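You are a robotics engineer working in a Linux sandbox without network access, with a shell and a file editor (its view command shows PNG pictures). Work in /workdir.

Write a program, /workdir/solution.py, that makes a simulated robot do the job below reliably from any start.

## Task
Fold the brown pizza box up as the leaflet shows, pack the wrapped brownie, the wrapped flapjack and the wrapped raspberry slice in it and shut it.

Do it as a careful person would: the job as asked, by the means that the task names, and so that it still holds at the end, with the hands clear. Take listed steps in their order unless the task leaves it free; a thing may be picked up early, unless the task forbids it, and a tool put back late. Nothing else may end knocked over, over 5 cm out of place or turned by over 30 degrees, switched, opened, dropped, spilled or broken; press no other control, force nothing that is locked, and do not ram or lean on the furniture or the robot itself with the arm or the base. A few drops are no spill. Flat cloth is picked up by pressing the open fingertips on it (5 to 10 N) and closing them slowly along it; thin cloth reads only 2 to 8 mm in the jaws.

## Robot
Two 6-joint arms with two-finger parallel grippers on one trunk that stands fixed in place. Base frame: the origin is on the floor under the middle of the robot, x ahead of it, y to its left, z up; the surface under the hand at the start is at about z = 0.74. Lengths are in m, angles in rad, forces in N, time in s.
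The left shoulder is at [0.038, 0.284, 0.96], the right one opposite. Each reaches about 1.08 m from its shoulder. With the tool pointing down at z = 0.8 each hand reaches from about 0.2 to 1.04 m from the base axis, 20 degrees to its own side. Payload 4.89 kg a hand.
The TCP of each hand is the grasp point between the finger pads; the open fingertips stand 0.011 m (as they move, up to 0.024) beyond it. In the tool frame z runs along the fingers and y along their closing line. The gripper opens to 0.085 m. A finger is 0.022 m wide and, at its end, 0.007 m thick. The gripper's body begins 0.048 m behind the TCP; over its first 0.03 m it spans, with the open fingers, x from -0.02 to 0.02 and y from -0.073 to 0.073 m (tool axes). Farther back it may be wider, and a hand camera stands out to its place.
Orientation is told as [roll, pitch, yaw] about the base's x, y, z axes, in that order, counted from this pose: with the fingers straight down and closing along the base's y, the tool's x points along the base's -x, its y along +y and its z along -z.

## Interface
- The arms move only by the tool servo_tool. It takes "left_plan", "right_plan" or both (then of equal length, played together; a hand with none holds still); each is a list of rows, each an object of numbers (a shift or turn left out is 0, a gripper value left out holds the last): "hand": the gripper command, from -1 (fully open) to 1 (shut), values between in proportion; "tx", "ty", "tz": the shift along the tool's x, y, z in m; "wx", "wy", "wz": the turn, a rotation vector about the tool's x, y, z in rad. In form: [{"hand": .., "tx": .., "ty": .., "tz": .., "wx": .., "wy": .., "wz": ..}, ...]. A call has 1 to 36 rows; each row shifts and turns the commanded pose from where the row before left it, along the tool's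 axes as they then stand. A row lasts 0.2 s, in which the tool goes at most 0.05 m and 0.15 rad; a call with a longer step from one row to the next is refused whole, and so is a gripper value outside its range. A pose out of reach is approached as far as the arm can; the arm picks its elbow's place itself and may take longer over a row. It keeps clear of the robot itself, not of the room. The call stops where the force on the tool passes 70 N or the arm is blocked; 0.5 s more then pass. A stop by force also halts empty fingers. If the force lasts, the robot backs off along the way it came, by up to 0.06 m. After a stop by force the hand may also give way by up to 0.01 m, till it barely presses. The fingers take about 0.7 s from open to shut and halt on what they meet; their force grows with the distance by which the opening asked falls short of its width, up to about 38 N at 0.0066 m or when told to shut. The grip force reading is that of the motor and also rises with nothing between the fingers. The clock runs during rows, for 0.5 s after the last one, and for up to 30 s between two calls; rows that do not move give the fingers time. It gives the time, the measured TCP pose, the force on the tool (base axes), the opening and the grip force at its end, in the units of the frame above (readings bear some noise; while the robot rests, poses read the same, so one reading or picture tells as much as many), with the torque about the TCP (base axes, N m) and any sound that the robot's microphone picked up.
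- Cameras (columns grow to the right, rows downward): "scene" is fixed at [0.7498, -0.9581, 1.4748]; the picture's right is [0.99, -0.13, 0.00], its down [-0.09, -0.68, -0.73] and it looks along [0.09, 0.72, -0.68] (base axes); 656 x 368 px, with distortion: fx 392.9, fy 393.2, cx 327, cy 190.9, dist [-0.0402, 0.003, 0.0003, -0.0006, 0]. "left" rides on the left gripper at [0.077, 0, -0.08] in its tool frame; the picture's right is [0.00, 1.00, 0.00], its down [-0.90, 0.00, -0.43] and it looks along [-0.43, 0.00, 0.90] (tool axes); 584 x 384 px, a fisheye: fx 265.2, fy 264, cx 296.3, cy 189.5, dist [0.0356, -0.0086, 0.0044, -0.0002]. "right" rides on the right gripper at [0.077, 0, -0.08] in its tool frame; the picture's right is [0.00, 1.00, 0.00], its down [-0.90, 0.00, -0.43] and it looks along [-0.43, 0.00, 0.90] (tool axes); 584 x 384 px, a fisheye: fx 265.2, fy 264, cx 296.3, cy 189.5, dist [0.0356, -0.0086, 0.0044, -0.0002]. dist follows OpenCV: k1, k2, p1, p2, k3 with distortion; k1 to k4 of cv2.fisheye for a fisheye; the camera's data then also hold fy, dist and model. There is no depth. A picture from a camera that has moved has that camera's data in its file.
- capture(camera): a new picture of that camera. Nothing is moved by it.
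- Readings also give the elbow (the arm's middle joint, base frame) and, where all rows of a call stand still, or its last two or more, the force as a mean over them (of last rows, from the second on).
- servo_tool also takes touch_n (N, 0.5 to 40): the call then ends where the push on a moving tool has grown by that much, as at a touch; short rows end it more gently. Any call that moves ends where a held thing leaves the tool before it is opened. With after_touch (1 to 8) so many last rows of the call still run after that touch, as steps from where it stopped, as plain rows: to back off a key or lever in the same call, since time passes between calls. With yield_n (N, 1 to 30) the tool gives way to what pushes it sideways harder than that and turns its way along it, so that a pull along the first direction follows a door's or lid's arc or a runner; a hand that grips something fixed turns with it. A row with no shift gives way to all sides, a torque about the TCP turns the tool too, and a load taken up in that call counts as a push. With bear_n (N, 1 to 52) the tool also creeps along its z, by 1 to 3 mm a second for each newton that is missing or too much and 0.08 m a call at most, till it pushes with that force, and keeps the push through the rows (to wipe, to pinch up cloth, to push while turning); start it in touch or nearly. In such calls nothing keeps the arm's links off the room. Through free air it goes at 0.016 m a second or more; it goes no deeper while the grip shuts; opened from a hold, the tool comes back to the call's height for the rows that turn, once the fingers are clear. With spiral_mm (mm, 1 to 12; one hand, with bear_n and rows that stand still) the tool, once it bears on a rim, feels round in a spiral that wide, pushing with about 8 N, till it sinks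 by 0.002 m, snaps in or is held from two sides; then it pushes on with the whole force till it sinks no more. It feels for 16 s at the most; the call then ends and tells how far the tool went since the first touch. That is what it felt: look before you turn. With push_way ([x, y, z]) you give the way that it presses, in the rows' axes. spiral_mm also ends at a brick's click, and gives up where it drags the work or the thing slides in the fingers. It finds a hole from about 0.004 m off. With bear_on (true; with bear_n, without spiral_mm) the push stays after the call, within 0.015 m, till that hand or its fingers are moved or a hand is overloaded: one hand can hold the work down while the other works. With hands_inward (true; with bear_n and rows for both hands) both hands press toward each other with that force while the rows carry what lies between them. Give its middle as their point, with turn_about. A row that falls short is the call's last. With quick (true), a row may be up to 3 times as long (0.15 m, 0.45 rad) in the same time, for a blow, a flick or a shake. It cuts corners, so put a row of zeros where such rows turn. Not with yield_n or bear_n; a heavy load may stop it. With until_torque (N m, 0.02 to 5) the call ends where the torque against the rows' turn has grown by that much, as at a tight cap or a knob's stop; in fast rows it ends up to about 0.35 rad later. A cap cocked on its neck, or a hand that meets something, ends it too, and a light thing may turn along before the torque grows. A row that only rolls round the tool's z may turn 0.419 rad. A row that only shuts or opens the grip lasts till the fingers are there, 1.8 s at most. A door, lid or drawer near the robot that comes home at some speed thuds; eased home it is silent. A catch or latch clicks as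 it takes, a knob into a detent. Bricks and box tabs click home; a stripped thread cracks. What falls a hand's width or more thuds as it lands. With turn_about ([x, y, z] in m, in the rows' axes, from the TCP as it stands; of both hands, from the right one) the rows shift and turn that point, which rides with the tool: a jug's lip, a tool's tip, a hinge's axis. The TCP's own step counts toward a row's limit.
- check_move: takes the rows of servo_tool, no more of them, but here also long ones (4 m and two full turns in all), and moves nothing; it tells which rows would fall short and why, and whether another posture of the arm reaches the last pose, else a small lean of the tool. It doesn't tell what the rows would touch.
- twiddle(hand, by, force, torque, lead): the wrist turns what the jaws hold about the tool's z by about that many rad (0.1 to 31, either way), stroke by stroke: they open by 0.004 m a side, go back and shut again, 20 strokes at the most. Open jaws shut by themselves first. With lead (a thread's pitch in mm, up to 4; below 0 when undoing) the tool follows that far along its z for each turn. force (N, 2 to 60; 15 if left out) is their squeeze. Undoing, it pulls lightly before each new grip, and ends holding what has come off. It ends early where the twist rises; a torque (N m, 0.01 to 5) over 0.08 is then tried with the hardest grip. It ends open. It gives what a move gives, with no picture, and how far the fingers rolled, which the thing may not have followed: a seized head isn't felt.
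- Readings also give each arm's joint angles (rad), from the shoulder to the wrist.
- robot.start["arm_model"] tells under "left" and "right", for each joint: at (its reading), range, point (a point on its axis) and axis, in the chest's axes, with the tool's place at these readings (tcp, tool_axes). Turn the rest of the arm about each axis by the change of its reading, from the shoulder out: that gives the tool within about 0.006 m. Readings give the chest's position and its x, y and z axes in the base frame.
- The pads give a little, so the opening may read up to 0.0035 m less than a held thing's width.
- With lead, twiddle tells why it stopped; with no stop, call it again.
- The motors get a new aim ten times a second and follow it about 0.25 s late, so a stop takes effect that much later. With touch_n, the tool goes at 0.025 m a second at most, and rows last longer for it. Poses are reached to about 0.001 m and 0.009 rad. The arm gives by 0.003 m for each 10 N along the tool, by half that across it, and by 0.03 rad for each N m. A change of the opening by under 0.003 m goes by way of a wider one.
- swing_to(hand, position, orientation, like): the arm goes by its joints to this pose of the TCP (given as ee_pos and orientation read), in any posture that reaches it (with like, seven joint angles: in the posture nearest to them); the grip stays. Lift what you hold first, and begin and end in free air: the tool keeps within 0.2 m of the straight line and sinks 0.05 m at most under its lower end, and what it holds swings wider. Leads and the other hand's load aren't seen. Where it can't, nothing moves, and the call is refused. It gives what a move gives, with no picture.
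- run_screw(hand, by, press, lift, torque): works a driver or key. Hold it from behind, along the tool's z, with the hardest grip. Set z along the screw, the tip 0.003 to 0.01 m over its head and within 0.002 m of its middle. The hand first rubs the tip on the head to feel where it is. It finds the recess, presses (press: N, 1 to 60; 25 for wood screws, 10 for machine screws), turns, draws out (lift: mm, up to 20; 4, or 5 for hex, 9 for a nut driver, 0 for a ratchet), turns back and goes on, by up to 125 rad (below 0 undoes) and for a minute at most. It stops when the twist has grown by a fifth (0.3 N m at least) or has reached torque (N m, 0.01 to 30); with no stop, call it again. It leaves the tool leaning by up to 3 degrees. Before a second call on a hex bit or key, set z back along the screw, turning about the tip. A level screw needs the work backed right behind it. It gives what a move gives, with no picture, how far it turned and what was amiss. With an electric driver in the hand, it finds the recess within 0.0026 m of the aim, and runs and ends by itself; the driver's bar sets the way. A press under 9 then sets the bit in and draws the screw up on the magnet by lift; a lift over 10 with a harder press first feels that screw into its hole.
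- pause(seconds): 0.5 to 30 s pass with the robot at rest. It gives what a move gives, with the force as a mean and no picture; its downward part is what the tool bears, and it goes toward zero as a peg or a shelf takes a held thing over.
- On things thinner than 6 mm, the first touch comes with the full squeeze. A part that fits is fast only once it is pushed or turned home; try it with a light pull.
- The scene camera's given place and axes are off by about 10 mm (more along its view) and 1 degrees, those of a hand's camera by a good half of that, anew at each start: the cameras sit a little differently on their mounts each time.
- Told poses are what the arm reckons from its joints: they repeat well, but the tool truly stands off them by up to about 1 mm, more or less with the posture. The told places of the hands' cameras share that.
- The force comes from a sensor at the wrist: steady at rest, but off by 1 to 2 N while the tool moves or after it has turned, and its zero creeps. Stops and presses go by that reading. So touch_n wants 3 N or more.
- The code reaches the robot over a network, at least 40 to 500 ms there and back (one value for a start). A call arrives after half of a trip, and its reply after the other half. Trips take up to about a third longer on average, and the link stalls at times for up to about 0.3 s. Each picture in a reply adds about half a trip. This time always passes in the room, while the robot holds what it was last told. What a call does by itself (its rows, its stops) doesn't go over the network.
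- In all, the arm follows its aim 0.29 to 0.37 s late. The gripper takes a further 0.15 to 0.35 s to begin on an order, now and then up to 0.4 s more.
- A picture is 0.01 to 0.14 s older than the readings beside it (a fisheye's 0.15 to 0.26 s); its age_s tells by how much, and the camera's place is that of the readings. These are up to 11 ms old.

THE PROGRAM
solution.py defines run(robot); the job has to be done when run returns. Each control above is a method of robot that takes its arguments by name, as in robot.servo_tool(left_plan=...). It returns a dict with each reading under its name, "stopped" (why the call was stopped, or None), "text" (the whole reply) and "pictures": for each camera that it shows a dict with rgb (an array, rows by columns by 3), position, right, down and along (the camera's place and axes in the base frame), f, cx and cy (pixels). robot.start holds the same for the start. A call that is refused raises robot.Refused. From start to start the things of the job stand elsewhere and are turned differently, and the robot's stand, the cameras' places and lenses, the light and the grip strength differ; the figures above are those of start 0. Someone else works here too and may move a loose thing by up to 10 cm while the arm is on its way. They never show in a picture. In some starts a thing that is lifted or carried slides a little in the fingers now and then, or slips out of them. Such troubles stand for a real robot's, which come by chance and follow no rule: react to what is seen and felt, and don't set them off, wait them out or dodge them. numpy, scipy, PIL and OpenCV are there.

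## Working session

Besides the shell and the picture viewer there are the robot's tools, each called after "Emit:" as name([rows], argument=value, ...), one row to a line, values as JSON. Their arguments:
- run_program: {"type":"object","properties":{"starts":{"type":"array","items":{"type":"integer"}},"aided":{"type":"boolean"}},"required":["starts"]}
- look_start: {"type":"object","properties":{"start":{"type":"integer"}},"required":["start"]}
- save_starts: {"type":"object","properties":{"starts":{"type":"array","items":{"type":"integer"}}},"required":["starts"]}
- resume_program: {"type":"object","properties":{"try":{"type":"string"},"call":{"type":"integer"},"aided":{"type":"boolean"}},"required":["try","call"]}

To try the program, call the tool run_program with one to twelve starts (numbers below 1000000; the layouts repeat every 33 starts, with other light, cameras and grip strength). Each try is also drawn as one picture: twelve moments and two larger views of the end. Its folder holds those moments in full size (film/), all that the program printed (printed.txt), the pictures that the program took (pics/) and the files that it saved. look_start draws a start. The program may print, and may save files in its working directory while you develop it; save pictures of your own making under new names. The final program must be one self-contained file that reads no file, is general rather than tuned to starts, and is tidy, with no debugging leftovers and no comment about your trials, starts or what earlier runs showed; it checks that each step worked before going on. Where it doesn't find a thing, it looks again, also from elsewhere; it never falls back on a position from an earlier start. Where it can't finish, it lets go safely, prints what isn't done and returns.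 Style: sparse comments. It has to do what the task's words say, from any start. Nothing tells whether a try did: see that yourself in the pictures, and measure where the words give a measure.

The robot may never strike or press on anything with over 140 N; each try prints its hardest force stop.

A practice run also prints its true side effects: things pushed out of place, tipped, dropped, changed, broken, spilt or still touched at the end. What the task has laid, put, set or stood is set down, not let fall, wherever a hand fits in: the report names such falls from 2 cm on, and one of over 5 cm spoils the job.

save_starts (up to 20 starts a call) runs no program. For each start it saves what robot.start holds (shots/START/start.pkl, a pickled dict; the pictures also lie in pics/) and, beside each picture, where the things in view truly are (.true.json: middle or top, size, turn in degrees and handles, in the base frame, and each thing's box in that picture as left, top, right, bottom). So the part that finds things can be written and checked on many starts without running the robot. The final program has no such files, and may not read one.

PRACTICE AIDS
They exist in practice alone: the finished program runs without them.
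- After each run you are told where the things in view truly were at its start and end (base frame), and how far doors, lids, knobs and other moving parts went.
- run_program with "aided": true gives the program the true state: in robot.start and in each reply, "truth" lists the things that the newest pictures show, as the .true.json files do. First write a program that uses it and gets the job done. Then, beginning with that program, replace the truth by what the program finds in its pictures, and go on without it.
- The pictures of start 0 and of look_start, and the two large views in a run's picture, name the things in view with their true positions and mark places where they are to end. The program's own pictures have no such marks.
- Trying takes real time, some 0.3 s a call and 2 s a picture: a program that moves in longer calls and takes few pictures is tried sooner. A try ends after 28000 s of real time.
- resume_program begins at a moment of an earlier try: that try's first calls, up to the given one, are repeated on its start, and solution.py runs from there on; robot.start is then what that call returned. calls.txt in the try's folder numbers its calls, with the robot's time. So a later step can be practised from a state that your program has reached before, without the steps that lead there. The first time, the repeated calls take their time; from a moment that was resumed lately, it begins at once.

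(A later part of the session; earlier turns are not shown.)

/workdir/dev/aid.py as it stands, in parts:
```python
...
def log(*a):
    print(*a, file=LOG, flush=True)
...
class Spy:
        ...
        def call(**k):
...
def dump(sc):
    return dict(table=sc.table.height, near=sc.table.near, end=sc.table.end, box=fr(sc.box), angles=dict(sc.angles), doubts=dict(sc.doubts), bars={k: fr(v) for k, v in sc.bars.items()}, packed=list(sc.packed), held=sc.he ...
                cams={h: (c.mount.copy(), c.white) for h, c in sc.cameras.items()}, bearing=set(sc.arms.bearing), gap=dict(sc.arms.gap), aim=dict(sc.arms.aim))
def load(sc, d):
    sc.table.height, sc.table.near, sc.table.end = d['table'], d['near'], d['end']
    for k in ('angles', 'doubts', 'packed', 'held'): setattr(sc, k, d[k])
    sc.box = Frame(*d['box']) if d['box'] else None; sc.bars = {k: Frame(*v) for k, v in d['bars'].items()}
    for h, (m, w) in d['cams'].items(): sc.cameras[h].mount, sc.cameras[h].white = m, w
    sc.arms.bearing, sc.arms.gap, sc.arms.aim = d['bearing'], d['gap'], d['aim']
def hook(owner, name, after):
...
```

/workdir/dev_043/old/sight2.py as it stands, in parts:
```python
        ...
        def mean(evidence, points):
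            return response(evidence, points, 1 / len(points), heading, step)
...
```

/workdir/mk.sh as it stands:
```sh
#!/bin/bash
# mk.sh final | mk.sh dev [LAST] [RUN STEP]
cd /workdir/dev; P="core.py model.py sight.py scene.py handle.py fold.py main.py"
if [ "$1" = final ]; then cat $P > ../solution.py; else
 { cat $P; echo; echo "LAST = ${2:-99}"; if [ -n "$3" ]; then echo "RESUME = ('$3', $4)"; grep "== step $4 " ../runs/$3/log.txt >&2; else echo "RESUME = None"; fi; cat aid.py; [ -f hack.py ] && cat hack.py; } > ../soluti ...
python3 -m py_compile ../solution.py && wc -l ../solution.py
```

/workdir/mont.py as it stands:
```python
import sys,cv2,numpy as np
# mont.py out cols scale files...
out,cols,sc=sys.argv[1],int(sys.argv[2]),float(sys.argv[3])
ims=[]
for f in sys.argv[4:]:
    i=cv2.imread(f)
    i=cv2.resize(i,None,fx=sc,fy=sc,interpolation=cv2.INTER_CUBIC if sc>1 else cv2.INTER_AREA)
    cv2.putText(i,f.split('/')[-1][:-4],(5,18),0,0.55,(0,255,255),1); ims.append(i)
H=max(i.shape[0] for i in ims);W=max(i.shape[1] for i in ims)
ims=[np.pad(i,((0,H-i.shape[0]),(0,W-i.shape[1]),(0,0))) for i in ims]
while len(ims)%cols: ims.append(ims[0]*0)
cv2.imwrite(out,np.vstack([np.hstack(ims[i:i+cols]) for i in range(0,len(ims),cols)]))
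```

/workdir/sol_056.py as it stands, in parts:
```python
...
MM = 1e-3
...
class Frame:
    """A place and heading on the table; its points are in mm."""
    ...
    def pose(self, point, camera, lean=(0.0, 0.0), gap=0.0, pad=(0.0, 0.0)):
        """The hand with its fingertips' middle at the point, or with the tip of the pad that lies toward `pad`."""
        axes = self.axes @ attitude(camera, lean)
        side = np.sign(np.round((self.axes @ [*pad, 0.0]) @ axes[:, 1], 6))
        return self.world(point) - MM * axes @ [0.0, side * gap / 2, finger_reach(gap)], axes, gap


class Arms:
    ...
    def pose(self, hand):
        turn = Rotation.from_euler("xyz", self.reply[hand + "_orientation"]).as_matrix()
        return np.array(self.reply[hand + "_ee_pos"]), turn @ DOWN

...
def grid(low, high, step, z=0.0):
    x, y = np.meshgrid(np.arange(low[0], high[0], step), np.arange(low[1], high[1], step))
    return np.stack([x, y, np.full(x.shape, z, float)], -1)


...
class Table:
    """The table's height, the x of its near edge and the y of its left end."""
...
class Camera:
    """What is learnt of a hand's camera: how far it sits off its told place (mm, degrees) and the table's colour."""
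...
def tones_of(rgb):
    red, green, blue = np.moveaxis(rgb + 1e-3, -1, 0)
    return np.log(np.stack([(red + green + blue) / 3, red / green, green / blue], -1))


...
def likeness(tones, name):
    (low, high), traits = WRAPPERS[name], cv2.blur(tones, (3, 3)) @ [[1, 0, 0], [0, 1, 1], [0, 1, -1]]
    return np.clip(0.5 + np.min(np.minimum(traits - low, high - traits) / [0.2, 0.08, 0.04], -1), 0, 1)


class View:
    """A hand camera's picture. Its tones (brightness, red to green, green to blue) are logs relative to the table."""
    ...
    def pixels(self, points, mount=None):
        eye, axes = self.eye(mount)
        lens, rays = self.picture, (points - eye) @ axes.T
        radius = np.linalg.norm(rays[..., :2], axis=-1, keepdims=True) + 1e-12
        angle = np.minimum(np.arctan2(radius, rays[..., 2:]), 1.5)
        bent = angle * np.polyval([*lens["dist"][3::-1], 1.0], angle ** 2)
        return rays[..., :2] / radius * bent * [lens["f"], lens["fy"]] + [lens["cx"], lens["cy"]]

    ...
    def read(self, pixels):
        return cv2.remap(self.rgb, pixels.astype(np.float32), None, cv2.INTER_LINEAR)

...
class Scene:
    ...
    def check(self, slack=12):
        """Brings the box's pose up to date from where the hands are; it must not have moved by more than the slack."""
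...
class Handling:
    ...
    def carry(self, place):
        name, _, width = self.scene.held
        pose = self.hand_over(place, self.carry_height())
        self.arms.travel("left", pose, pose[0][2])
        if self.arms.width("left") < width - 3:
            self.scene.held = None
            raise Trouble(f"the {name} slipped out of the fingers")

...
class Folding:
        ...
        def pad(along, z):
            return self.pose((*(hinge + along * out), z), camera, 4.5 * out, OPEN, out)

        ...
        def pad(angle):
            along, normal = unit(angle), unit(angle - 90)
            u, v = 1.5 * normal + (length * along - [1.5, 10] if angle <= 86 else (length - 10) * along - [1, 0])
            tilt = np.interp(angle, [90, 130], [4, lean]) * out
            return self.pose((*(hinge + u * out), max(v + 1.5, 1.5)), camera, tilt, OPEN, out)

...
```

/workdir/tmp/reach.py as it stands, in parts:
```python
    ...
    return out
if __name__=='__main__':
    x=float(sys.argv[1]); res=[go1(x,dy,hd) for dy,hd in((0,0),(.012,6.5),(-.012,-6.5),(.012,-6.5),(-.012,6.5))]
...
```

```bash
cd /workdir; sed -n '/== step 16/,$p' runs/058_start2034/log.txt | cut -c1-170; grep -B3 -A12 "slipped" runs/058_start2025/log.txt | cut -c1-190 | head -24
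```

```text
== step 16 raise the lid () call 502 real 878
#503 983s steady.watch.travel R(0.6,-330.3,189.9) F(-0,1,-0) w85
#504 987s steady.hold.travel L(0.4,93.3,78.9) F(-2,-4,-3) w85
#506 988s hold.check.look p506_l
#507 988s hold.check.look p507_r
   fit n2 (741.6,0.3)-0.3 q0.90 s0.25 err [-0.4  2.3] -0.3
#508 990s lift.steady.hold L(0.6,93.2,78.7) F(-2,-4,-3) w85
#509 992s steady.hold.lower L(0.9,92.9,58.2) F(-0,0,-0) w85
#510 994s steady.hold.bear L(1.5,94.0,51.8) F(-2,1,20) w86
#511 997s lift.travel R(-86.6,-294.2,60.6) F(1,-1,0) w30
#512 1000s lift.lower R(-86.8,-262.7,15.4) F(-0,-0,0) w30 flap=(743,-8,754)-1/t0
#513 1002s lift.grip R(-86.9,-262.4,15.4) F(1,1,-0) w3 rasp=(739,-59,754)0/t0 RW=90
#514 1008s lift R(-87.6,-89.5,167.5) F(-1,1,-0) w3 box=(742,-3,743)-1/t1 brow=(743,48,754)180/t1 flap=(743,-8,755)-1/t1 rasp=(739,-59,756)0/t1 RW=89 LID=1
#515 1016s lift.wait box=(742,-3,742)-1/t1 brow=(744,48,754)179/t1 rasp=(739,-59,755)-1/t1 RW=90
#516 1018s lift.grip R(-87.8,-88.1,167.4) F(-2,3,-0) w30 box=(742,-3,741)-1/t0 brow=(744,48,754)179/t0 flap=(743,-8,754)-1/t0 rasp=(739,-59,754)-1/t0 BW=26
#517 1021s lift R(-86.9,-47.9,197.0) F(-2,3,1) w30
#518 1024s lift.confirm_lid.travel R(1.0,-359.5,250.6) F(-1,1,-1) w85
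#519 1025s lift.confirm_lid.travel R(0.6,-359.6,249.4) F(-1,1,0) w85
#521 1026s lift.confirm_lid.look p521_r
   angle back 24.0 true 26.2
== step 17 bend the lid over () call 521 real 922
#522 1029s crease.travel R(0.9,-360.5,65.2) F(0,-0,-1) w0 LID=-2 RW=89
#523 1030s crease.travel R(-0.7,-360.3,64.4) F(-0,-1,-1) w0 IW=87
#524 1032s crease R(-0.6,-295.3,64.3) F(-0,-1,-1) w0
#525 1039s crease R(-1.6,-30.4,87.5) F(-1,-2,1) w0 LID=64 BW=90
#527 1047s crease R(-1.2,-151.8,108.8) F(-0,0,-1) w0 LID=35 BW=49
#528 1050s crease.confirm_lid.travel R(-0.8,-359.8,249.2) F(-1,2,-0) w85 brow=(744,47,754)179/t0 BW=47
#529 1051s crease.confirm_lid.travel R(-0.0,-360.0,249.4) F(-1,1,-1) w85
#531 1052s crease.confirm_lid.look p531_r flap=(743,-9,754)-1/t0
   angle back 48.0 true 47.1
== step 18 shut the lid () call 531 real 954
#532 1056s shut.tuck.travel R(0.0,-210.8,74.7) F(-1,-1,1) w85 rasp=(739,-60,754)-1/t0 WT=92 LID=34
#533 1063s shut.tuck R(-1.2,-73.7,66.6) F(0,-1,1) w85 box=(743,-3,741)-1/t0 BW=90 LID=58
#534 1065s shut.tuck.clamp R(-0.7,-65.5,60.7) F(-1,-3,3) w85 LID=64
#535 1066s shut.tuck.shift L(1.1,99.1,55.9) F(-0,0,-0) w85 brow=(744,48,754)179/t0 flap=(743,-8,754)-1/t0 rasp=(739,-59,754)-1/t0 stop 1 (left hand): the held thing left 
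#536 1067s shut.tuck.shift L(1.1,102.1,71.6) F(0,-0,-0) w85
#537 1068s shut.tuck.shift L(1.1,142.0,92.2) F(-0,-0,-0) w85
#538 1069s shut.tuck.settle L(1.6,141.9,92.1) F(-0,-0,-1) w85
#539 1071s shut.tuck.travel L(0.1,141.3,75.5) F(1,1,1) w85
#540 1073s shut.tuck.clamp R(-0.3,-63.6,58.1) F(-1,-1,1) w85 box=(743,-2,741)-1/t0 flap=(743,-7,754)-1/t0 rasp=(739,-58,754)-1/t0 LID=69
#541 1075s shut.tuck L(-0.1,119.4,75.9) F(0,1,1) w85
#542 1077s shut.tuck L(0.0,111.0,67.4) F(-0,3,1) w85 brow=(744,49,754)179/t0 FLAP=66
#543 1078s shut.tuck L(-0.3,102.0,61.4) F(0,3,0) w85 box=(742,-2,741)-1/t0 brow=(744,48,754)179/t0 FLAP=81 LID=68
#544 1080s shut.tuck L(-0.2,93.3,57.8) F(0,4,0) w85 FLAP=94
#545 1081s shut.tuck.clamp R(-1.0,-62.2,58.5) F(-1,-2,7) w86 FLAP=97 LID=70
#546 1083s shut.tuck.clamp R(-0.3,-60.9,54.8) F(-2,-0,3) w86 box=(743,-2,741)-1/t0 flap=(743,-8,754)-1/t0 rasp=(739,-59,754)-1/t0 FLAP=100 LID=75
#547 1084s shut.tuck.clamp R(-0.7,-60.0,53.3) F(-0,-2,4) w86 box=(742,-2,741)-1/t0 FLAP=101 LID=78
#548 1086s shut.tuck L(-0.2,140.3,87.3) F(0,1,1) w85 LID=79 FLAP=96 FW=89
#549 1087s shut.clamp R(-1.1,-58.3,48.8) F(-0,-1,2) w86 box=(742,-1,741)-1/t0 brow=(744,49,754)179/t0 flap=(743,-7,754)-1/t0 rasp=(739,-58,754)-1/t0 LID=84 FLAP=95
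#550 1088s shut.clamp R(-0.8,-58.5,46.8) F(-1,-1,1) w86 LID=87 FLAP=92
#551 1090s shut.clamp R(-0.8,-57.7,45.5) F(-1,-1,1) w86 LID=90 FLAP=91
#552 1091s shut.travel L(-0.7,66.0,80.3) F(1,1,1) w85 FLAP=90 FW=90
#553 1092s shut.travel L(0.3,65.9,81.5) F(0,1,1) w85
#554 1094s shut.lower L(0.7,65.6,56.2) F(-0,-0,0) w85
#555 1105s shut.wait FLAP=89 LID=91
#556 1106s shut.shift R(-1.2,-62.7,48.2) F(-1,1,-0) w85 FLAP=87 BW=88 LID=93 RBE=90
#557 1108s shut.rise.shift R(-0.6,-62.2,188.8) F(-1,1,-1) w85
#558 1110s shut.travel L(0.7,180.2,120.6) F(-1,-2,-1) w85
#559 1112s shut.travel L(-0.5,179.6,119.5) F(-1,-2,-2) w85
#562 1116s shut.look p562_l
   angle lid 90.0 true 92.7
!! The box is folded, packed and shut.
#563 1118s let_go.rise.shift L(-0.2,179.5,191.9) F(-1,-2,-2) w85
#564 1120s let_go.settle L(-0.1,179.5,192.0) F(-1,-2,-2) w85
#565 1121s let_go.settle R(-0.5,-62.0,188.6) F(-1,1,-1) w85
#566 1124s go.travel R(-240.2,-361.0,269.2) F(-1,1,-1) w85
#567 1125s go.travel R(-239.5,-362.0,269.4) F(-1,1,-1) w85
#568 1129s go.travel L(-243.1,359.4,269.0) F(2,2,2) w85
#569 1130s go.travel L(-243.6,358.5,269.1) F(2,2,2) w85
END {'box': '(742,-1,741)-1/t0', 'brow': '(744,49,754)179/t0', 'flap': '(743,-7,754)-1/t0', 'rasp': '(739,-58,754)-1/t0', 'RBE': '90', 'RW': '89', 'LID': '93', 'BW': '88'
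#463 932s pack.carry.travel L(78.8,84.4,81.2) F(-1,-1,-2) w32 rasp=(873,147,751)-77/t0 stop 8 (left hand): the held thing left the tool;  one
#464 934s pack.carry.travel L(-0.0,-57.4,83.1) F(-1,-3,-2) w32
#465 935s pack.carry.travel L(0.5,-58.5,82.1) F(-1,-3,-2) w32
!! Could not pack the raspberry slice yet: the raspberry slice slipped out of the fingers.
#466 937s let_go.rise.shift L(1.0,-58.9,176.5) F(0,-4,-2) w32
#467 938s let_go.settle L(0.9,-58.9,176.1) F(-0,-3,-2) w32
#468 939s let_go.settle R(0.0,-199.7,190.2) F(2,-3,-4) w85
#469 942s overlook.go.travel L(-47.9,185.9,278.6) F(-1,-4,-1) w85
#471 943s find_box.overlook.look p471_l
#472 948s overlook.go.travel R(-41.9,-274.1,278.4) F(0,-0,-1) w85
#474 949s find_box.overlook.look p474_r
   fit n2 (744.7,-7.4)-0.2 q0.97 s0.17 err [-1.3 -0.4] 0.8
#475 951s overlook.go.travel L(-44.3,187.2,278.5) F(-0,-3,-1) w85
#477 952s find_bars.overlook.look p477_l
   bar rasp [870. 145.] 104 err [-3. -2.] 0.7
#478 957s pack.watch.travel R(0.1,-199.9,189.8) F(0,-4,-4) w85
```

```bash
cd /workdir && ls runs/057_start2025/pics | grep png | sort -n | sed -n '52,75p' | tr '\n' ' '; echo; ls runs/057_start2031/pics | grep png | sort -n | sed -n '62,95p' | tr '\n' ' '; cat runs/057_start2034/pics/585_right.json; echo; cat runs/057_start2034/pics/576_right.json
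```

```text
344_right.png 357_left.png 361_right.png 366_left.png 367_right.png 375_left.png 376_right.png 388_left.png 389_right.png 395_left.png 396_right.png 403_left.png 404_right.png 416_left.png 417_right.png 424_left.png 425_right.png 432_left.png 433_right.png 445_left.png 446_right.png 453_left.png 461_left.png 462_right.png 
417_right.png 430_left.png 433_right.png 438_left.png 439_right.png 447_left.png 448_right.png 461_left.png 462_right.png 469_left.png 470_right.png 477_left.png 478_right.png 491_left.png 492_right.png 499_left.png 500_right.png 506_left.png 507_right.png 519_left.png 520_right.png 527_left.png 535_left.png 536_right.png 545_left.png 551_left.png 554_right.png 557_left.png 562_left.png 569_left.png 570_right.png 579_left.png 583_left.png 589_left.png {"position": [0.7391, -0.4514, 1.0665], "right": [-0.9999, 0.0142, 0.0006], "down": [0.012, 0.8131, 0.5821], "along": [0.0079, 0.5821, -0.8132], "f": 265.2, "cx": 296.3, "cy": 189.5, "fy": 264.0, "dist": [0.0356, -0.0086, 0.0044, -0.0002], "model": "fisheye", "age_s": 0.246}
{"position": [0.738, -0.4516, 1.0666], "right": [-0.9999, 0.0145, 0.0002], "down": [0.0119, 0.812, 0.5836], "along": [0.0083, 0.5835, -0.8121], "f": 265.2, "cx": 296.3, "cy": 189.5, "fy": 264.0, "dist": [0.0356, -0.0086, 0.0044, -0.0002], "model": "fisheye", "age_s": 0.231}
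```

```bash
cd /workdir && cat > tmp/mkpkl.py <<'E'
import sys,json,pickle,numpy as np
sys.path.insert(0,'/workdir')
import sol_056 as S
i,n,d=pickle.load(open('/workdir/runs/058_start2034/step18.pkl','rb'))
print(d['box'],d['table'],d['angles'],d['bearing'])
for nm in ('576','585'):
    j=json.load(open(f'/workdir/runs/057_start2034/pics/{nm}_right.json'))
    h=np.degrees(np.arctan2(-j['right'][1],-j['right'][0]))
    p,ax,_=S.Frame(0,0,h,0).pose((0,-360,250),270,(0,-10),S.OPEN)
    o=np.array(j['position'])-(p+ax@[0.077,0,-0.08]); print(o,h)
E
python3 tmp/mkpkl.py
cat > solution.py <<'E'
import cv2
def run(robot):
    s=robot.start
    print('\n'.join(l for l in s['text'].split('\n') if 'joint' not in l and 'elbow' not in l and 'chest' not in l))
    for c in ('scene','left','right'):
        r=robot.capture(camera=c)
        print(c,[(t['name'][-10:],t.get('now') or (t['centre'],t['yaw'],t['tilt'])) for t in r.get('truth',[]) if any(k in t['name'] for k in ('lid','back wall')) or t['name']=='brown pizza box'])
E
```

```text
(np.float64(0.7416350971111532), np.float64(0.0002998454346211344), -0.30551929818984236, np.float64(0.7406000481999839)) 0.7406000481999839 {('ear', -1, -1): 93.0, ('ear', -1, 1): 90, ('side', -1): 89, ('ear', 1, -1): 90.0, ('ear', 1, 1): 90, ('side', 1): 89, 'top': 87, 'inner': 93, 'front': 90, ('wing', -1): 96.0, ('wing', 1): 96.0, 'flap': 54.0, 'back': 48.0, 'lid': 35} {'left'}
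[7.44548885e-01 2.06430015e-06 7.40254923e-01] -0.830813655556856
[7.45513418e-01 2.04008440e-04 7.40154923e-01] -0.8136267426664732
```

Emit:
resume_program(try="runs/057_start2034", call=548, aided=true)

```text
start 2034: the program ran to its end; ended at 1077 s after 3 calls; force stops 0; side effects: bake box lid is still touched; picture: runs/059_start2034/film.png
truly, at the start (base frame, m): brown pizza box middle [0.797, -0.198, 0.741], turned 166.0 degrees; wrapped brownie middle [0.717, 0.139, 0.751], turned 139.0 degrees; brown pizza box inside top [0.796, -0.199, 0.743], turned 166.0 degrees; wrapped flapjack middle [0.824, 0.068, 0.751], turned -72.0 degrees; wrapped raspberry slice middle [0.853, 0.242, 0.751], turned 82.0 degrees; brown pizza box right back ear middle [0.653, -0.287, 0.741], turned to 0.0 degrees (shut 90.0, open 0.0); brown pizza box right lid wing middle [0.632, -0.406, 0.741], turned to 0.0 degrees (shut 90.0, open 0.0); brown pizza box lid middle [0.737, -0.43, 0.741], turned to 0.0 degrees (shut 90.0, open 0.0); brown pizza box back wall middle [0.766, -0.316, 0.741], turned to -0.0 degrees (shut 90.0, open 0.0); brown pizza box right side middle [0.683, -0.169, 0.741], turned to 0.0 degrees (shut 90.0, open 0.0); brown pizza box lid flap middle [0.709, -0.538, 0.741], turned to 0.0 degrees (shut 90.0, open 0.0); brown pizza box left lid wing middle [0.84, -0.46, 0.741], turned to 0.0 degrees (shut 90.0, open 0.0); brown pizza box left back ear middle [0.88, -0.345, 0.741], turned to 0.0 degrees (shut 90.0, open 0.0); brown pizza box right front ear middle [0.714, -0.05, 0.741], turned to -0.0 degrees (shut 90.0, open 0.0); brown pizza box left side middle [0.91, -0.227, 0.741], turned to 0.0 degrees (shut 90.0, open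 0.0); brown pizza box front wall middle [0.827, -0.079, 0.741], turned to -0.0 degrees (shut 90.0, open 0.0)
truly, at the end (base frame, m): brown pizza box middle [0.744, -0.002, 0.741], turned 180.0 degrees; brown pizza box back wall middle [0.744, -0.098, 0.767], turned to 90.5 degrees (shut 90.0, open 0.0); brown pizza box lid middle [0.744, -0.009, 0.813], turned to 76.4 degrees (shut 90.0, open 0.0); brown pizza box lid flap middle [0.745, 0.083, 0.813], turned to 95.5 degrees (shut 90.0, open 0.0); brown pizza box wall top middle [0.745, 0.092, 0.792], turned to 92.1 degrees (shut 90.0, open 0.0); brown pizza box right back ear middle [0.68, -0.094, 0.767], turned to 91.8 degrees (shut 90.0, open 0.0); brown pizza box front wall middle [0.745, 0.095, 0.767], turned to 89.4 degrees (shut 90.0, open 0.0); brown pizza box right lid wing middle [0.657, 0.0, 0.795], turned to 90.5 degrees (shut 90.0, open 0.0); brown pizza box right side middle [0.652, -0.001, 0.767], turned to 89.5 degrees (shut 90.0, open 0.0)
truly, parts that move: brown pizza box right back ear turns from 90 (shut) to 0 (open) degrees: 0 at the start, -17.9 to 156.2 on the way, 91.8 at the end; brown pizza box right lid wing turns from 90 (shut) to 0 (open) degrees: 0 at the start, 0 to 155.7 on the way, 90.5 at the end; brown pizza box lid turns from 90 (shut) to 0 (open) degrees: 0 at the start, -2.2 to 76.4 on the way, 76.4 at the end; brown pizza box back wall turns from 90 (shut) to 0 (open) degrees: -0 at the start, -1.1 to 90.5 on the way, 90.5 at the end; brown pizza box right side turns from 90 (shut) to 0 (open) degrees: 0 at the start, -0.3 to 142.5 on the way, 89.5 at the end; brown pizza box lid flap turns from 90 (shut) to 0 (open) degrees: 0 at the start, 0 to 113.1 on the way,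 95.5 at the end; brown pizza box left lid wing turns from 90 (shut) to 0 (open) degrees: 0 at the start, 0 to 156.4 on the way, 93.2 at the end; brown pizza box left back ear turns from 90 (shut) to 0 (open) degrees: 0 at the start, -14.5 to 154.8 on the way, 90.7 at the end
t: 1076.1
left_ee_pos: [0.742, 0.1416, 0.8378]
left_orientation: [0.009, -0.214, -1.581]
left_ft_force: [0.4, 1.3, 0.5]
left_moment: [-0.17, 0.05, -0.01]
left_grip_width: 0.0852
left_grasp_force: 0.1
right_ee_pos: [0.744, -0.0633, 0.8065]
right_orientation: [0.354, 0.002, -0.014]
right_ft_force: [-0.5, -1.4, 1.6]
right_moment: [0.05, -0.07, -0.06]
right_grip_width: 0.0855
right_grasp_force: 0.4
stopped in row 2 (right hand): the held thing left the tool; the commanded pose is now the measured one
scene [(' pizza box', ([0.744, -0.002, 0.741], 180.0, 0)), (' back wall', 90.5), ('za box lid', 76.4), ('x lid flap', 95.5), ('t lid wing', 93.2), ('t lid wing', 90.5)]
left [(' pizza box', ([0.744, -0.002, 0.741], 180.0, 0)), (' back wall', 90.5), ('za box lid', 76.4), ('x lid flap', 95.5), ('t lid wing', 93.2), ('t lid wing', 90.5)]
right [(' pizza box', ([0.744, -0.002, 0.741], 180.0, 0)), (' back wall', 90.5), ('za box lid', 76.4), ('x lid flap', 95.5), ('t lid wing', 90.5)]
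```

```bash
cd /workdir; ls runs | tail -4; cp sol_056.py solution.py
sed -n 530,566p runs/057_start2034/calls.txt | awk '{printf "%s:%s ", $1,$2}'
```

```text
058_start2026
058_start2031
058_start2034
059_start2034
530:1045.7 531:1046.8 532:1053.5 533:1054.8 534:1056.0 535:1057.1 536:1058.2 537:1059.5 538:1061.6 539:1062.7 540:1064.0 541:1065.9 542:1067.3 543:1068.9 544:1070.2 545:1071.7 546:1073.1 547:1074.5 548:1076.1 549:1077.2 550:1078.7 551:1080.0 552:1081.2 553:1082.9 554:1084.2 555:1085.7 556:1086.8 557:1088.2 558:1089.6 559:1090.7 560:1092.0 561:1093.5 562:1094.8 563:1096.5 564:1098.7 565:1102.6 566:1103.8 
```

```bash
cd /workdir && sed -i "s/d\['bearing'\], d\['gap'\], d\['aim'\]/d['bearing'], d['gap'], d['aim'] or sc.arms.aim/" dev/aid.py && mkdir -p runs/x2034 && python3 - <<'E'
import pickle
i,n,d=pickle.load(open('/workdir/runs/058_start2034/step18.pkl','rb'))
d['box']=(0.7451,0.0001,-0.82,0.7406); d['aim']=None
pickle.dump((18,529,d),open('/workdir/runs/x2034/step18.pkl','wb'))
open('/workdir/runs/x2034/log.txt','w').write('== step 18 \n')
E
./mk.sh dev 99 x2034 18
```

```text
1516 ../solution.py== step 18 
```

Emit:
resume_program(try="runs/057_start2034", call=529, aided=true)

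```text
start 2034: the program ran to its end; ended at 1121 s after 40 calls; force stops 0; side effects: none; picture: runs/060_start2034/film.png
truly, at the start (base frame, m): brown pizza box middle [0.797, -0.198, 0.741], turned 166.0 degrees; wrapped brownie middle [0.717, 0.139, 0.751], turned 139.0 degrees; brown pizza box inside top [0.796, -0.199, 0.743], turned 166.0 degrees; wrapped flapjack middle [0.824, 0.068, 0.751], turned -72.0 degrees; wrapped raspberry slice middle [0.853, 0.242, 0.751], turned 82.0 degrees; brown pizza box right back ear middle [0.653, -0.287, 0.741], turned to 0.0 degrees (shut 90.0, open 0.0); brown pizza box right lid wing middle [0.632, -0.406, 0.741], turned to 0.0 degrees (shut 90.0, open 0.0); brown pizza box lid middle [0.737, -0.43, 0.741], turned to 0.0 degrees (shut 90.0, open 0.0); brown pizza box back wall middle [0.766, -0.316, 0.741], turned to -0.0 degrees (shut 90.0, open 0.0); brown pizza box right side middle [0.683, -0.169, 0.741], turned to 0.0 degrees (shut 90.0, open 0.0); brown pizza box lid flap middle [0.709, -0.538, 0.741], turned to 0.0 degrees (shut 90.0, open 0.0); brown pizza box left lid wing middle [0.84, -0.46, 0.741], turned to 0.0 degrees (shut 90.0, open 0.0); brown pizza box left back ear middle [0.88, -0.345, 0.741], turned to 0.0 degrees (shut 90.0, open 0.0); brown pizza box right front ear middle [0.714, -0.05, 0.741], turned to -0.0 degrees (shut 90.0, open 0.0); brown pizza box left side middle [0.91, -0.227, 0.741], turned to 0.0 degrees (shut 90.0, open 0.0); brown pizza box front wall middle [0.827, -0.079, 0.741], turned to -0.0 degrees (shut 90.0, open 0.0)
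truly, at the end (base frame, m): brown pizza box right back ear middle [0.68, -0.093, 0.767], turned to 89.6 degrees (shut 90.0, open 0.0); brown pizza box wall top middle [0.745, 0.093, 0.792], turned to 92.1 degrees (shut 90.0, open 0.0); brown pizza box back wall middle [0.744, -0.098, 0.767], turned to 87.5 degrees (shut 90.0, open 0.0); brown pizza box front wall middle [0.745, 0.096, 0.767], turned to 89.4 degrees (shut 90.0, open 0.0); brown pizza box lid flap middle [0.745, 0.085, 0.773], turned to 87.6 degrees (shut 90.0, open 0.0); brown pizza box inner wall middle [0.745, 0.089, 0.767], turned to 87.1 degrees (shut 90.0, open 0.0)
truly, parts that move: brown pizza box right back ear turns from 90 (shut) to 0 (open) degrees: 0 at the start, -17.9 to 156.2 on the way, 89.6 at the end; brown pizza box right lid wing turns from 90 (shut) to 0 (open) degrees: 0 at the start, 0 to 155.7 on the way, 90.4 at the end; brown pizza box lid turns from 90 (shut) to 0 (open) degrees: 0 at the start, -2.2 to 92 on the way, 92 at the end; brown pizza box back wall turns from 90 (shut) to 0 (open) degrees: -0 at the start, -1.1 to 90.5 on the way, 87.5 at the end; brown pizza box right side turns from 90 (shut) to 0 (open) degrees: 0 at the start, -0.3 to 142.5 on the way, 89.5 at the end; brown pizza box lid flap turns from 90 (shut) to 0 (open) degrees: 0 at the start, 0 to 113.1 on the way, 87.6 at the end; brown pizza box left lid wing turns from 90 (shut) to 0 (open) degrees: 0 at the start, 0 to 156.4 on the way, 93.2 at the end; brown pizza box left back ear turns from 90 (shut) to 0 (open) degrees: 0 at the start, -14.5 to 154.8 on the way, 89.4 at the end
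The box is folded, packed and shut.
```

```bash
cd /workdir; cut -c1-200 runs/060*/log.txt | sed 's/ brow=[^ ]*//; s/ flap=[^ ]*//; s/ rasp=[^ ]*//' | head -60
```

```text
== step 18 shut the lid () call 530 real 0
#531 1047s shut.tuck.travel R(-0.0,-210.4,74.5) F(-1,-0,1) w85 LID=34 LW=93 RW=90
#532 1053s shut.tuck R(-0.8,-73.4,66.7) F(1,-2,1) w85 BW=90 LID=58
#533 1055s shut.tuck.clamp R(-0.9,-65.3,60.4) F(-0,-4,1) w85 LID=64
#534 1056s shut.tuck.shift L(-2.9,99.6,56.1) F(-0,-0,0) w85 stop 1 (left hand): the held thing left the tool;  one
#535 1057s shut.tuck.shift L(-1.6,102.2,69.5) F(-0,-0,-1) w85
#536 1058s shut.tuck.shift L(-1.6,142.4,89.9) F(-0,-0,-0) w85
#537 1059s shut.tuck.settle L(-1.6,142.3,89.7) F(-0,-1,-1) w85
#538 1062s shut.tuck.travel L(0.6,141.1,76.4) F(0,1,1) w85
#539 1063s shut.tuck.travel L(0.0,139.8,75.4) F(0,1,1) w85
#540 1064s shut.tuck.clamp R(-0.4,-63.1,58.9) F(0,-1,1) w85 box=(744,-2,741)0/t0 LID=68
#541 1066s shut.tuck L(-0.3,118.9,75.4) F(0,2,1) w85
#542 1067s shut.tuck L(-0.4,110.4,67.1) F(1,2,0) w85 FLAP=66
#543 1069s shut.tuck L(-0.3,101.8,60.5) F(1,3,-0) w85 FLAP=81
#544 1070s shut.tuck L(-0.2,92.7,57.2) F(1,4,-0) w85 FLAP=94
#545 1072s shut.tuck.clamp R(0.3,-62.1,60.0) F(0,-2,8) w86 FLAP=96 LID=69
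#546 1073s shut.tuck.clamp R(0.4,-60.8,55.7) F(-2,-2,4) w86 FLAP=101 LID=75
#547 1074s shut.tuck.clamp R(0.1,-59.6,53.6) F(-1,-3,5) w86 LID=78
#548 1076s shut.tuck L(0.3,116.8,66.6) F(0,2,1) w85 box=(745,-1,742)-1/t0 FLAP=95 BW=89 LID=80 FW=89 stop 2 (right hand): the hel
#549 1077s shut.tuck L(-0.8,139.4,86.8) F(1,1,-0) w85 box=(745,-1,741)-1/t0 BW=88 LID=82 FLAP=93
#550 1078s shut.clamp R(0.3,-59.2,49.9) F(-1,-2,1) w85 BW=89 LID=86 FLAP=92
#551 1080s shut.clamp R(0.6,-59.1,48.1) F(0,-0,1) w85 BW=88 LID=89 FLAP=91
#552 1081s shut.clamp R(-0.1,-57.9,46.8) F(-0,-1,1) w85 box=(744,-1,741)-1/t0 LID=91 FLAP=89
#553 1083s shut.travel L(-0.4,64.8,79.8) F(0,2,0) w85 LID=92 FLAP=88
#554 1084s shut.travel L(0.1,65.7,82.0) F(-0,2,0) w85
#555 1086s shut.lower L(0.4,65.8,56.9) F(0,-0,1) w85
#557 1098s shut.shift R(-0.1,-63.2,50.6) F(-0,0,-0) w85 LBE=90 RBE=90
#558 1100s shut.rise.shift R(-0.7,-63.3,191.2) F(-0,0,-0) w85
#559 1103s shut.travel L(0.4,179.3,120.9) F(-0,-2,-1) w85 LBE=89
#560 1104s shut.travel L(-0.2,180.5,119.8) F(-1,-2,-1) w85
#563 1109s shut.look p563_l
   angle lid 90.0 true 92.0
!! The box is folded, packed and shut.
#564 1110s let_go.rise.shift L(-0.3,180.7,191.7) F(-0,-2,-2) w85
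#565 1112s let_go.settle L(-0.3,180.8,191.9) F(-0,-2,-2) w85
#566 1113s let_go.settle R(-0.7,-63.4,190.8) F(-0,0,-0) w85
#567 1116s go.travel R(-240.1,-362.9,266.7) F(0,0,-1) w85
#568 1117s go.travel R(-240.4,-363.3,269.4) F(-0,1,-1) w85
#569 1121s go.travel L(-250.3,356.0,268.4) F(2,2,2) w85
END {'box': '(744,-1,741)-1/t0', 'brow': '(745,53,754)180/t0', 'flap': '(745,-6,754)-1/t0', 'rasp': '(742,-56,754)-1/t0', 'WT': '92', 'FW': '89', 'IW': '87', 'LFE': '90', 'RFE': '90', 'LS': '90', 'RS'
```

```bash
cd /workdir
cat > solution.py <<'E'
def run(robot):
    s=robot.start
    print(' | '.join(l for l in s['text'].split('\n') if not any(k in l for k in ('joint','elbow','chest','moment','grasp'))))
    r=robot.capture(camera='scene'); robot.capture(camera='left'); robot.capture(camera='right')
    print([(t['name'][-10:],t.get('now') or (t['centre'],t['yaw'],t['tilt'])) for t in r.get('truth',[]) if any(k in t['name'] for k in ('lid','back wall')) or t['name']=='brown pizza box'])
E
```

```text
(no output)
```

Emit:
resume_program(try="runs/057_start2034", call=552, aided=true)

```text
start 2034: the program ran to its end; ended at 1082 s after 3 calls; force stops 0; side effects: bake box back is still touched; bake box lid is still touched; picture: runs/061_start2034/film.png
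truly, at the start (base frame, m): brown pizza box middle [0.797, -0.198, 0.741], turned 166.0 degrees; wrapped brownie middle [0.717, 0.139, 0.751], turned 139.0 degrees; brown pizza box inside top [0.796, -0.199, 0.743], turned 166.0 degrees; wrapped flapjack middle [0.824, 0.068, 0.751], turned -72.0 degrees; wrapped raspberry slice middle [0.853, 0.242, 0.751], turned 82.0 degrees; brown pizza box right back ear middle [0.653, -0.287, 0.741], turned to 0.0 degrees (shut 90.0, open 0.0); brown pizza box right lid wing middle [0.632, -0.406, 0.741], turned to 0.0 degrees (shut 90.0, open 0.0); brown pizza box lid middle [0.737, -0.43, 0.741], turned to 0.0 degrees (shut 90.0, open 0.0); brown pizza box back wall middle [0.766, -0.316, 0.741], turned to -0.0 degrees (shut 90.0, open 0.0); brown pizza box right side middle [0.683, -0.169, 0.741], turned to 0.0 degrees (shut 90.0, open 0.0); brown pizza box lid flap middle [0.709, -0.538, 0.741], turned to 0.0 degrees (shut 90.0, open 0.0); brown pizza box left lid wing middle [0.84, -0.46, 0.741], turned to 0.0 degrees (shut 90.0, open 0.0); brown pizza box left back ear middle [0.88, -0.345, 0.741], turned to 0.0 degrees (shut 90.0, open 0.0); brown pizza box right front ear middle [0.714, -0.05, 0.741], turned to -0.0 degrees (shut 90.0, open 0.0); brown pizza box left side middle [0.91, -0.227, 0.741], turned to 0.0 degrees (shut 90.0, open 0.0); brown pizza box front wall middle [0.827, -0.079, 0.741], turned to -0.0 degrees (shut 90.0, open 0.0)
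truly, at the end (base frame, m): brown pizza box middle [0.745, -0.001, 0.741], turned 180.0 degrees; brown pizza box lid middle [0.745, -0.008, 0.813], turned to 76.4 degrees (shut 90.0, open 0.0); brown pizza box back wall middle [0.744, -0.098, 0.767], turned to 90.5 degrees (shut 90.0, open 0.0); brown pizza box lid flap middle [0.745, 0.084, 0.813], turned to 93.8 degrees (shut 90.0, open 0.0); brown pizza box wall top middle [0.745, 0.092, 0.792], turned to 92.1 degrees (shut 90.0, open 0.0); brown pizza box right back ear middle [0.681, -0.093, 0.767], turned to 91.8 degrees (shut 90.0, open 0.0); brown pizza box front wall middle [0.745, 0.096, 0.767], turned to 89.4 degrees (shut 90.0, open 0.0); brown pizza box right lid wing middle [0.658, 0.0, 0.795], turned to 90.5 degrees (shut 90.0, open 0.0); brown pizza box right side middle [0.653, -0.001, 0.767], turned to 89.5 degrees (shut 90.0, open 0.0)
truly, parts that move: brown pizza box right back ear turns from 90 (shut) to 0 (open) degrees: 0 at the start, 0 to 91.8 on the way, 91.8 at the end; brown pizza box right lid wing turns from 90 (shut) to 0 (open) degrees: 0 at the start, 0 to 90.5 on the way, 90.5 at the end; brown pizza box lid turns from 90 (shut) to 0 (open) degrees: 0 at the start, 0 to 76.5 on the way, 76.4 at the end; brown pizza box back wall turns from 90 (shut) to 0 (open) degrees: -0 at the start, -0 to 90.5 on the way, 90.5 at the end; brown pizza box right side turns from 90 (shut) to 0 (open) degrees: 0 at the start, 0 to 89.5 on the way, 89.5 at the end; brown pizza box lid flap turns from 90 (shut) to 0 (open) degrees: 0 at the start, 0 to 95.5 on the way, 93.8 at the end; brown pizza box left lid wing turns from 90 (shut) to 0 (open) degrees: 0 at the start, 0 to 93.2 on the way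, 93.2 at the end; brown pizza box left back ear turns from 90 (shut) to 0 (open) degrees: 0 at the start, 0 to 0 on the way, 0 at the end
t: 1081.2 | left_ee_pos: [0.7424, 0.1431, 0.8391] | left_orientation: [0.0, -0.211, -1.58] | left_ft_force: [0.6, 1.4, 0.3] | left_grip_width: 0.0852 | right_ee_pos: [0.7448, -0.0597, 0.8112] | right_orientation: [0.209, -0.003, -0.009] | right_ft_force: [-4.6, -3.3, 22.2] | right_grip_width: 0.0861
[(' pizza box', ([0.745, -0.001, 0.741], 180.0, 0)), ('za box lid', 76.4), (' back wall', 90.5), ('x lid flap', 93.8), ('t lid wing', 93.2), ('t lid wing', 90.5)]
```

```bash
cd /workdir && cp sol_056.py solution.py
A=runs/057_start2025/pics; B=runs/057_start2031/pics; ls $A | grep png | sort -n | sed -n '73,84p' | tr '\n' ' '; python3 mont.py tmp/m1.png 4 0.66 $A/453_left.png $A/461_left.png $(ls $A/*_left.png | sort -V | awk -F/ '$4+0>462' | head -2) $B/{527_left,535_left,545_left,562_left}.png
```

```text
453_left.png 461_left.png 462_right.png 470_left.png 476_left.png 480_right.png 483_left.png 489_left.png 495_left.png 496_right.png 505_left.png 510_left.png 
```

View /workdir/tmp/m1.png

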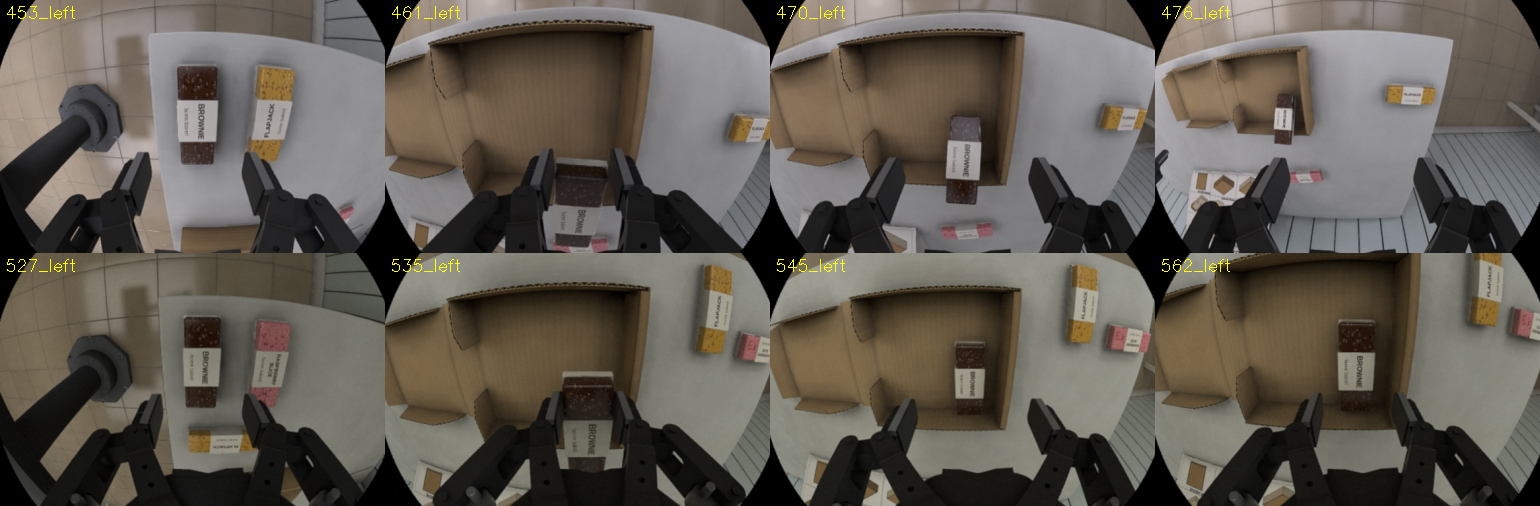

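```bash
cd /workdir && cat > tmp/inhand.py <<'E'
import sys,glob,json,pickle,re,numpy as np,cv2
sys.path.insert(0,'/workdir')
from sol_056 import *
def items():
    for r in sorted(glob.glob('/workdir/runs/05[67]_*')):
        fs=sorted(glob.glob(r+'/pics/*_left.json'),key=lambda s:int(s.split('/')[-1].split('_')[0]))
        cam=Camera(); tb=Table(); first=True
        for f in fs:
            j=json.load(open(f)); j={k:(np.array(v) if isinstance(v,list) else v) for k,v in j.items()}
            n=int(f.split('/')[-1].split('_')[0])
            if n==0: continue
            inh=abs(j['position'][2]-0.923)<0.004 and j['right'][1]>0.99 and n>400 and abs(j['position'][0]-0.672)<0.03 and abs(j['position'][1])<0.09 and glob.glob(r+'/pics/%03d_right.png'%(n+1))
            if not(first or inh): continue
            j['rgb']=cv2.imread(f[:-4]+'png')[...,::-1]; v=View(j,cam,tb)
            if first: first=False; continue
            y=j['right']; z=-0.43*j['down']+0.9*j['along']; z/=np.linalg.norm(z); ax=np.column_stack([np.cross(y,z),y,z])
            name='brownie' if j['position'][1]>0.015 else 'flapjack' if j['position'][1]>-0.04 else 'raspberry slice'
            yield r[-4:]+'/%d'%n,name,v,(j['position']-ax@[0.077,0,-0.08],ax),None
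    for r in sorted(glob.glob('/workdir/runs/0[45]*')):
        if not glob.glob(r+'/log.txt') or int(r.split('/')[-1][:3])<47: continue
        for nm in re.findall(r'pack.check.look (p\d+_l)',open(r+'/log.txt').read()):
            j,T,d=pickle.load(open(f'{r}/{nm}.pkl','rb')); j['rgb']=cv2.imread(f'{r}/{nm}.png')[...,::-1]
            cam=Camera(); cam.mount,cam.white=d['cams']['left']; tb=Table(); tb.height=d['table']; v=View(j,cam,tb)
            y=j['right']; z=-0.43*j['down']+0.9*j['along']; z/=np.linalg.norm(z); ax=np.column_stack([np.cross(y,z),y,z]); p=j['position']-ax@[0.077,0,-0.08]
            name=d['held'][0]; t=(np.array(T['wrapped '+name]['centre'])-p)@ax/MM
            yield r.split('start')[1]+'/'+nm[1:4],name,v,(p,ax),(t,T['wrapped '+name]['tilt'],d['held'][1])
if __name__=='__main__':
    L=list(items()); print(len(L)); 
    out=[]
    for tag,name,v,(p,ax),t in L:
        cells=grid((-50,-24),(104,25),1.0,11.0)
        rgb=v.read(v.pixels(p+MM*cells@ax.T)); out.append((tag,name,rgb,t))
    pickle.dump(out,open('/workdir/tmp/inhand.pkl','wb'))
    ims=[]
    for tag,name,rgb,t in out[:96]:
        i=np.uint8(np.clip(rgb[...,::-1]*170,0,255)).copy(); i=np.pad(i,((14,2),(0,4),(0,0))); cv2.putText(i,tag,(2,11),0,0.38,(0,255,255),1); ims.append(i)
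    cv2.imwrite('/workdir/tmp/m1.png',np.vstack([np.hstack(ims[i:i+8]) for i in range(0,96,8)]))
    print([(tag,np.round(t[0]).tolist(),t[1],t[2]) for tag,_,_,t in out if t and (abs(t[0][0]-t[2])>5 or t[1]>3)], np.median([t[0] for *_,t in out if t],0))
E
python3 tmp/inhand.py
```

```text
148
[('524/422', [5.0, -0.0, 23.0], 0, 0)] [ 0.90782522  0.36947828 22.91789139]
```

View /workdir/tmp/m1.png

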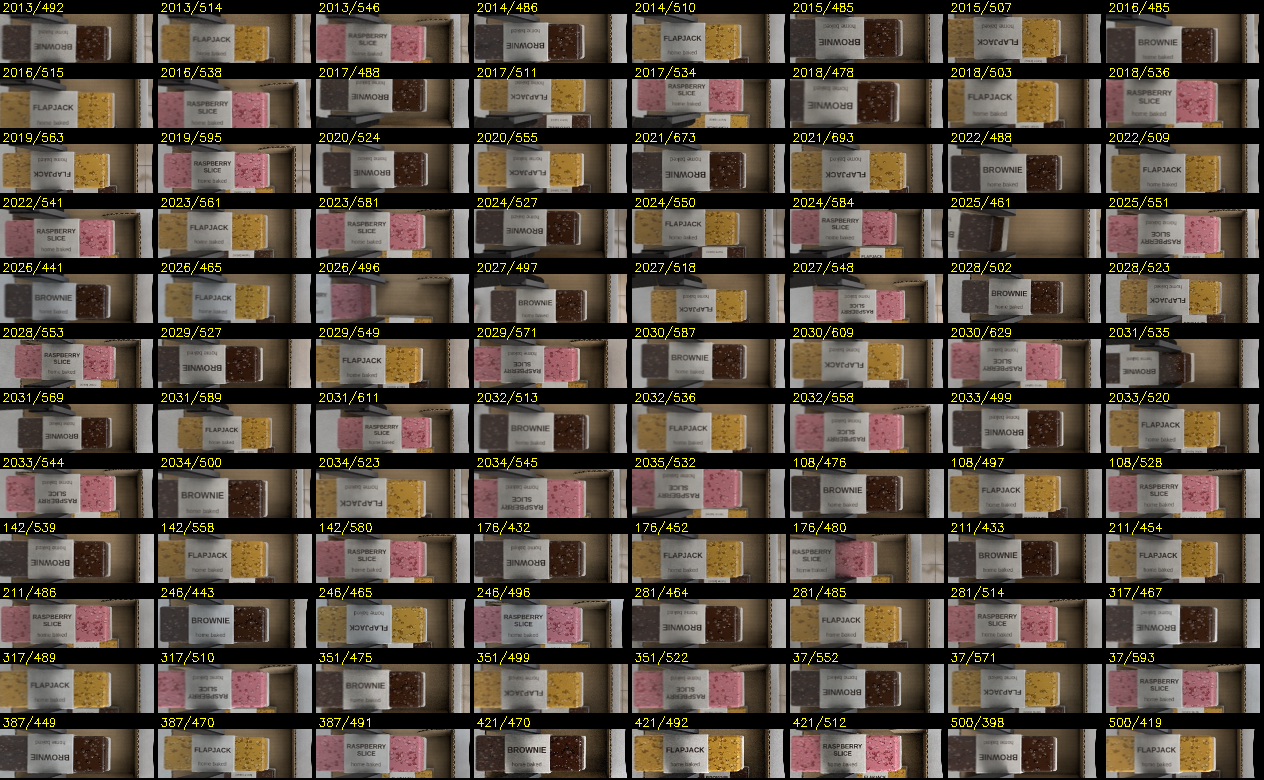

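```bash
cd /workdir && cat > tmp/inhand2.py <<'E'
import sys,pickle,numpy as np
sys.path.insert(0,'/workdir')
from sol_056 import *
D=pickle.load(open('/workdir/tmp/inhand.pkl','rb'))
def meas(rgb,name,x,ref=0):
    tones=tones_of(rgb)
    colour=likeness(tones,name).mean(0)-0.5
    pale=np.percentile(np.log(rgb.min(-1)+1e-3),70,axis=0)
    def sc(s):
        d=np.abs(x-s)
        def edge(e):
            a,b=(np.abs(x-(s+e*k))<3 for k in (17,29))
            return min(pale[a].mean()-pale[b].mean(),0.6) if a.any() and b.any() else 0.0
        return colour@np.select([d<20,d<25,d<54,d<59,d<75],[-1,0,1,0,-1])+40*(edge(1)+edge(-1))
    S=np.arange(-62,63); v=np.array([sc(s) for s in S]); b=S[v.argmax()]
    return b,v.max(),v[np.abs(S-b)>15].max()
x=np.arange(-50,104)
errs=[];res=[]
for tag,name,rgb,t in D:
    b,v,v2=meas(rgb[13:37,2:],name,x[2:])
    res.append((tag,name[:4],int(b),round(v),round(v2)))
    if t: errs.append(b-t[0][0])
print(np.round([np.mean(errs),np.std(errs),np.min(errs),np.max(errs)],1))
print([r for r in res if abs(r[2])>7]); print(sorted(res,key=lambda r:r[3]-r[4])[:10])
E
python3 tmp/inhand2.py
```

```text
[ 1.9  1.8 -2.2  6.7]
[('2018/478', 'brow', -9, 73, 31), ('2022/541', 'rasp', 9, 88, 26), ('2025/461', 'brow', 22, 51, 49), ('2026/496', 'rasp', 24, 64, 48), ('2027/497', 'brow', 15, 82, 43), ('2027/518', 'flap', 14, 84, 42), ('2027/548', 'rasp', 17, 60, 39), ('2028/502', 'brow', 16, 85, 47), ('2028/523', 'flap', 13, 95, 44), ('2028/553', 'rasp', 13, 81, 43), ('2030/587', 'brow', 10, 93, 44), ('2031/535', 'brow', -18, 88, 74), ('2031/569', 'brow', 14, 81, 46), ('2031/589', 'flap', 14, 87, 44), ('2031/611', 'rasp', 16, 75, 45), ('2032/513', 'brow', 9, 97, 40), ('2032/558', 'rasp', 8, 88, 22), ('2033/499', 'brow', 8, 92, 32), ('2033/544', 'rasp',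 10, 87, 29), ('176/480', 'rasp', -26, 53, 27), ('523/636', 'rasp', 18, 103, 46), ('556/488', 'rasp', 15, 95, 45), ('571/503', 'rasp', 8, 84, 25)]
[('2025/461', 'brow', 22, 51, 49), ('2031/535', 'brow', -18, 88, 74), ('2026/496', 'rasp', 24, 64, 48), ('2027/548', 'rasp', 17, 60, 39), ('176/480', 'rasp', -26, 53, 27), ('2031/611', 'rasp', 16, 75, 45), ('2031/569', 'brow', 14, 81, 46), ('2028/502', 'brow', 16, 85, 47), ('2028/553', 'rasp', 13, 81, 43), ('2027/497', 'brow', 15, 82, 43)]
```

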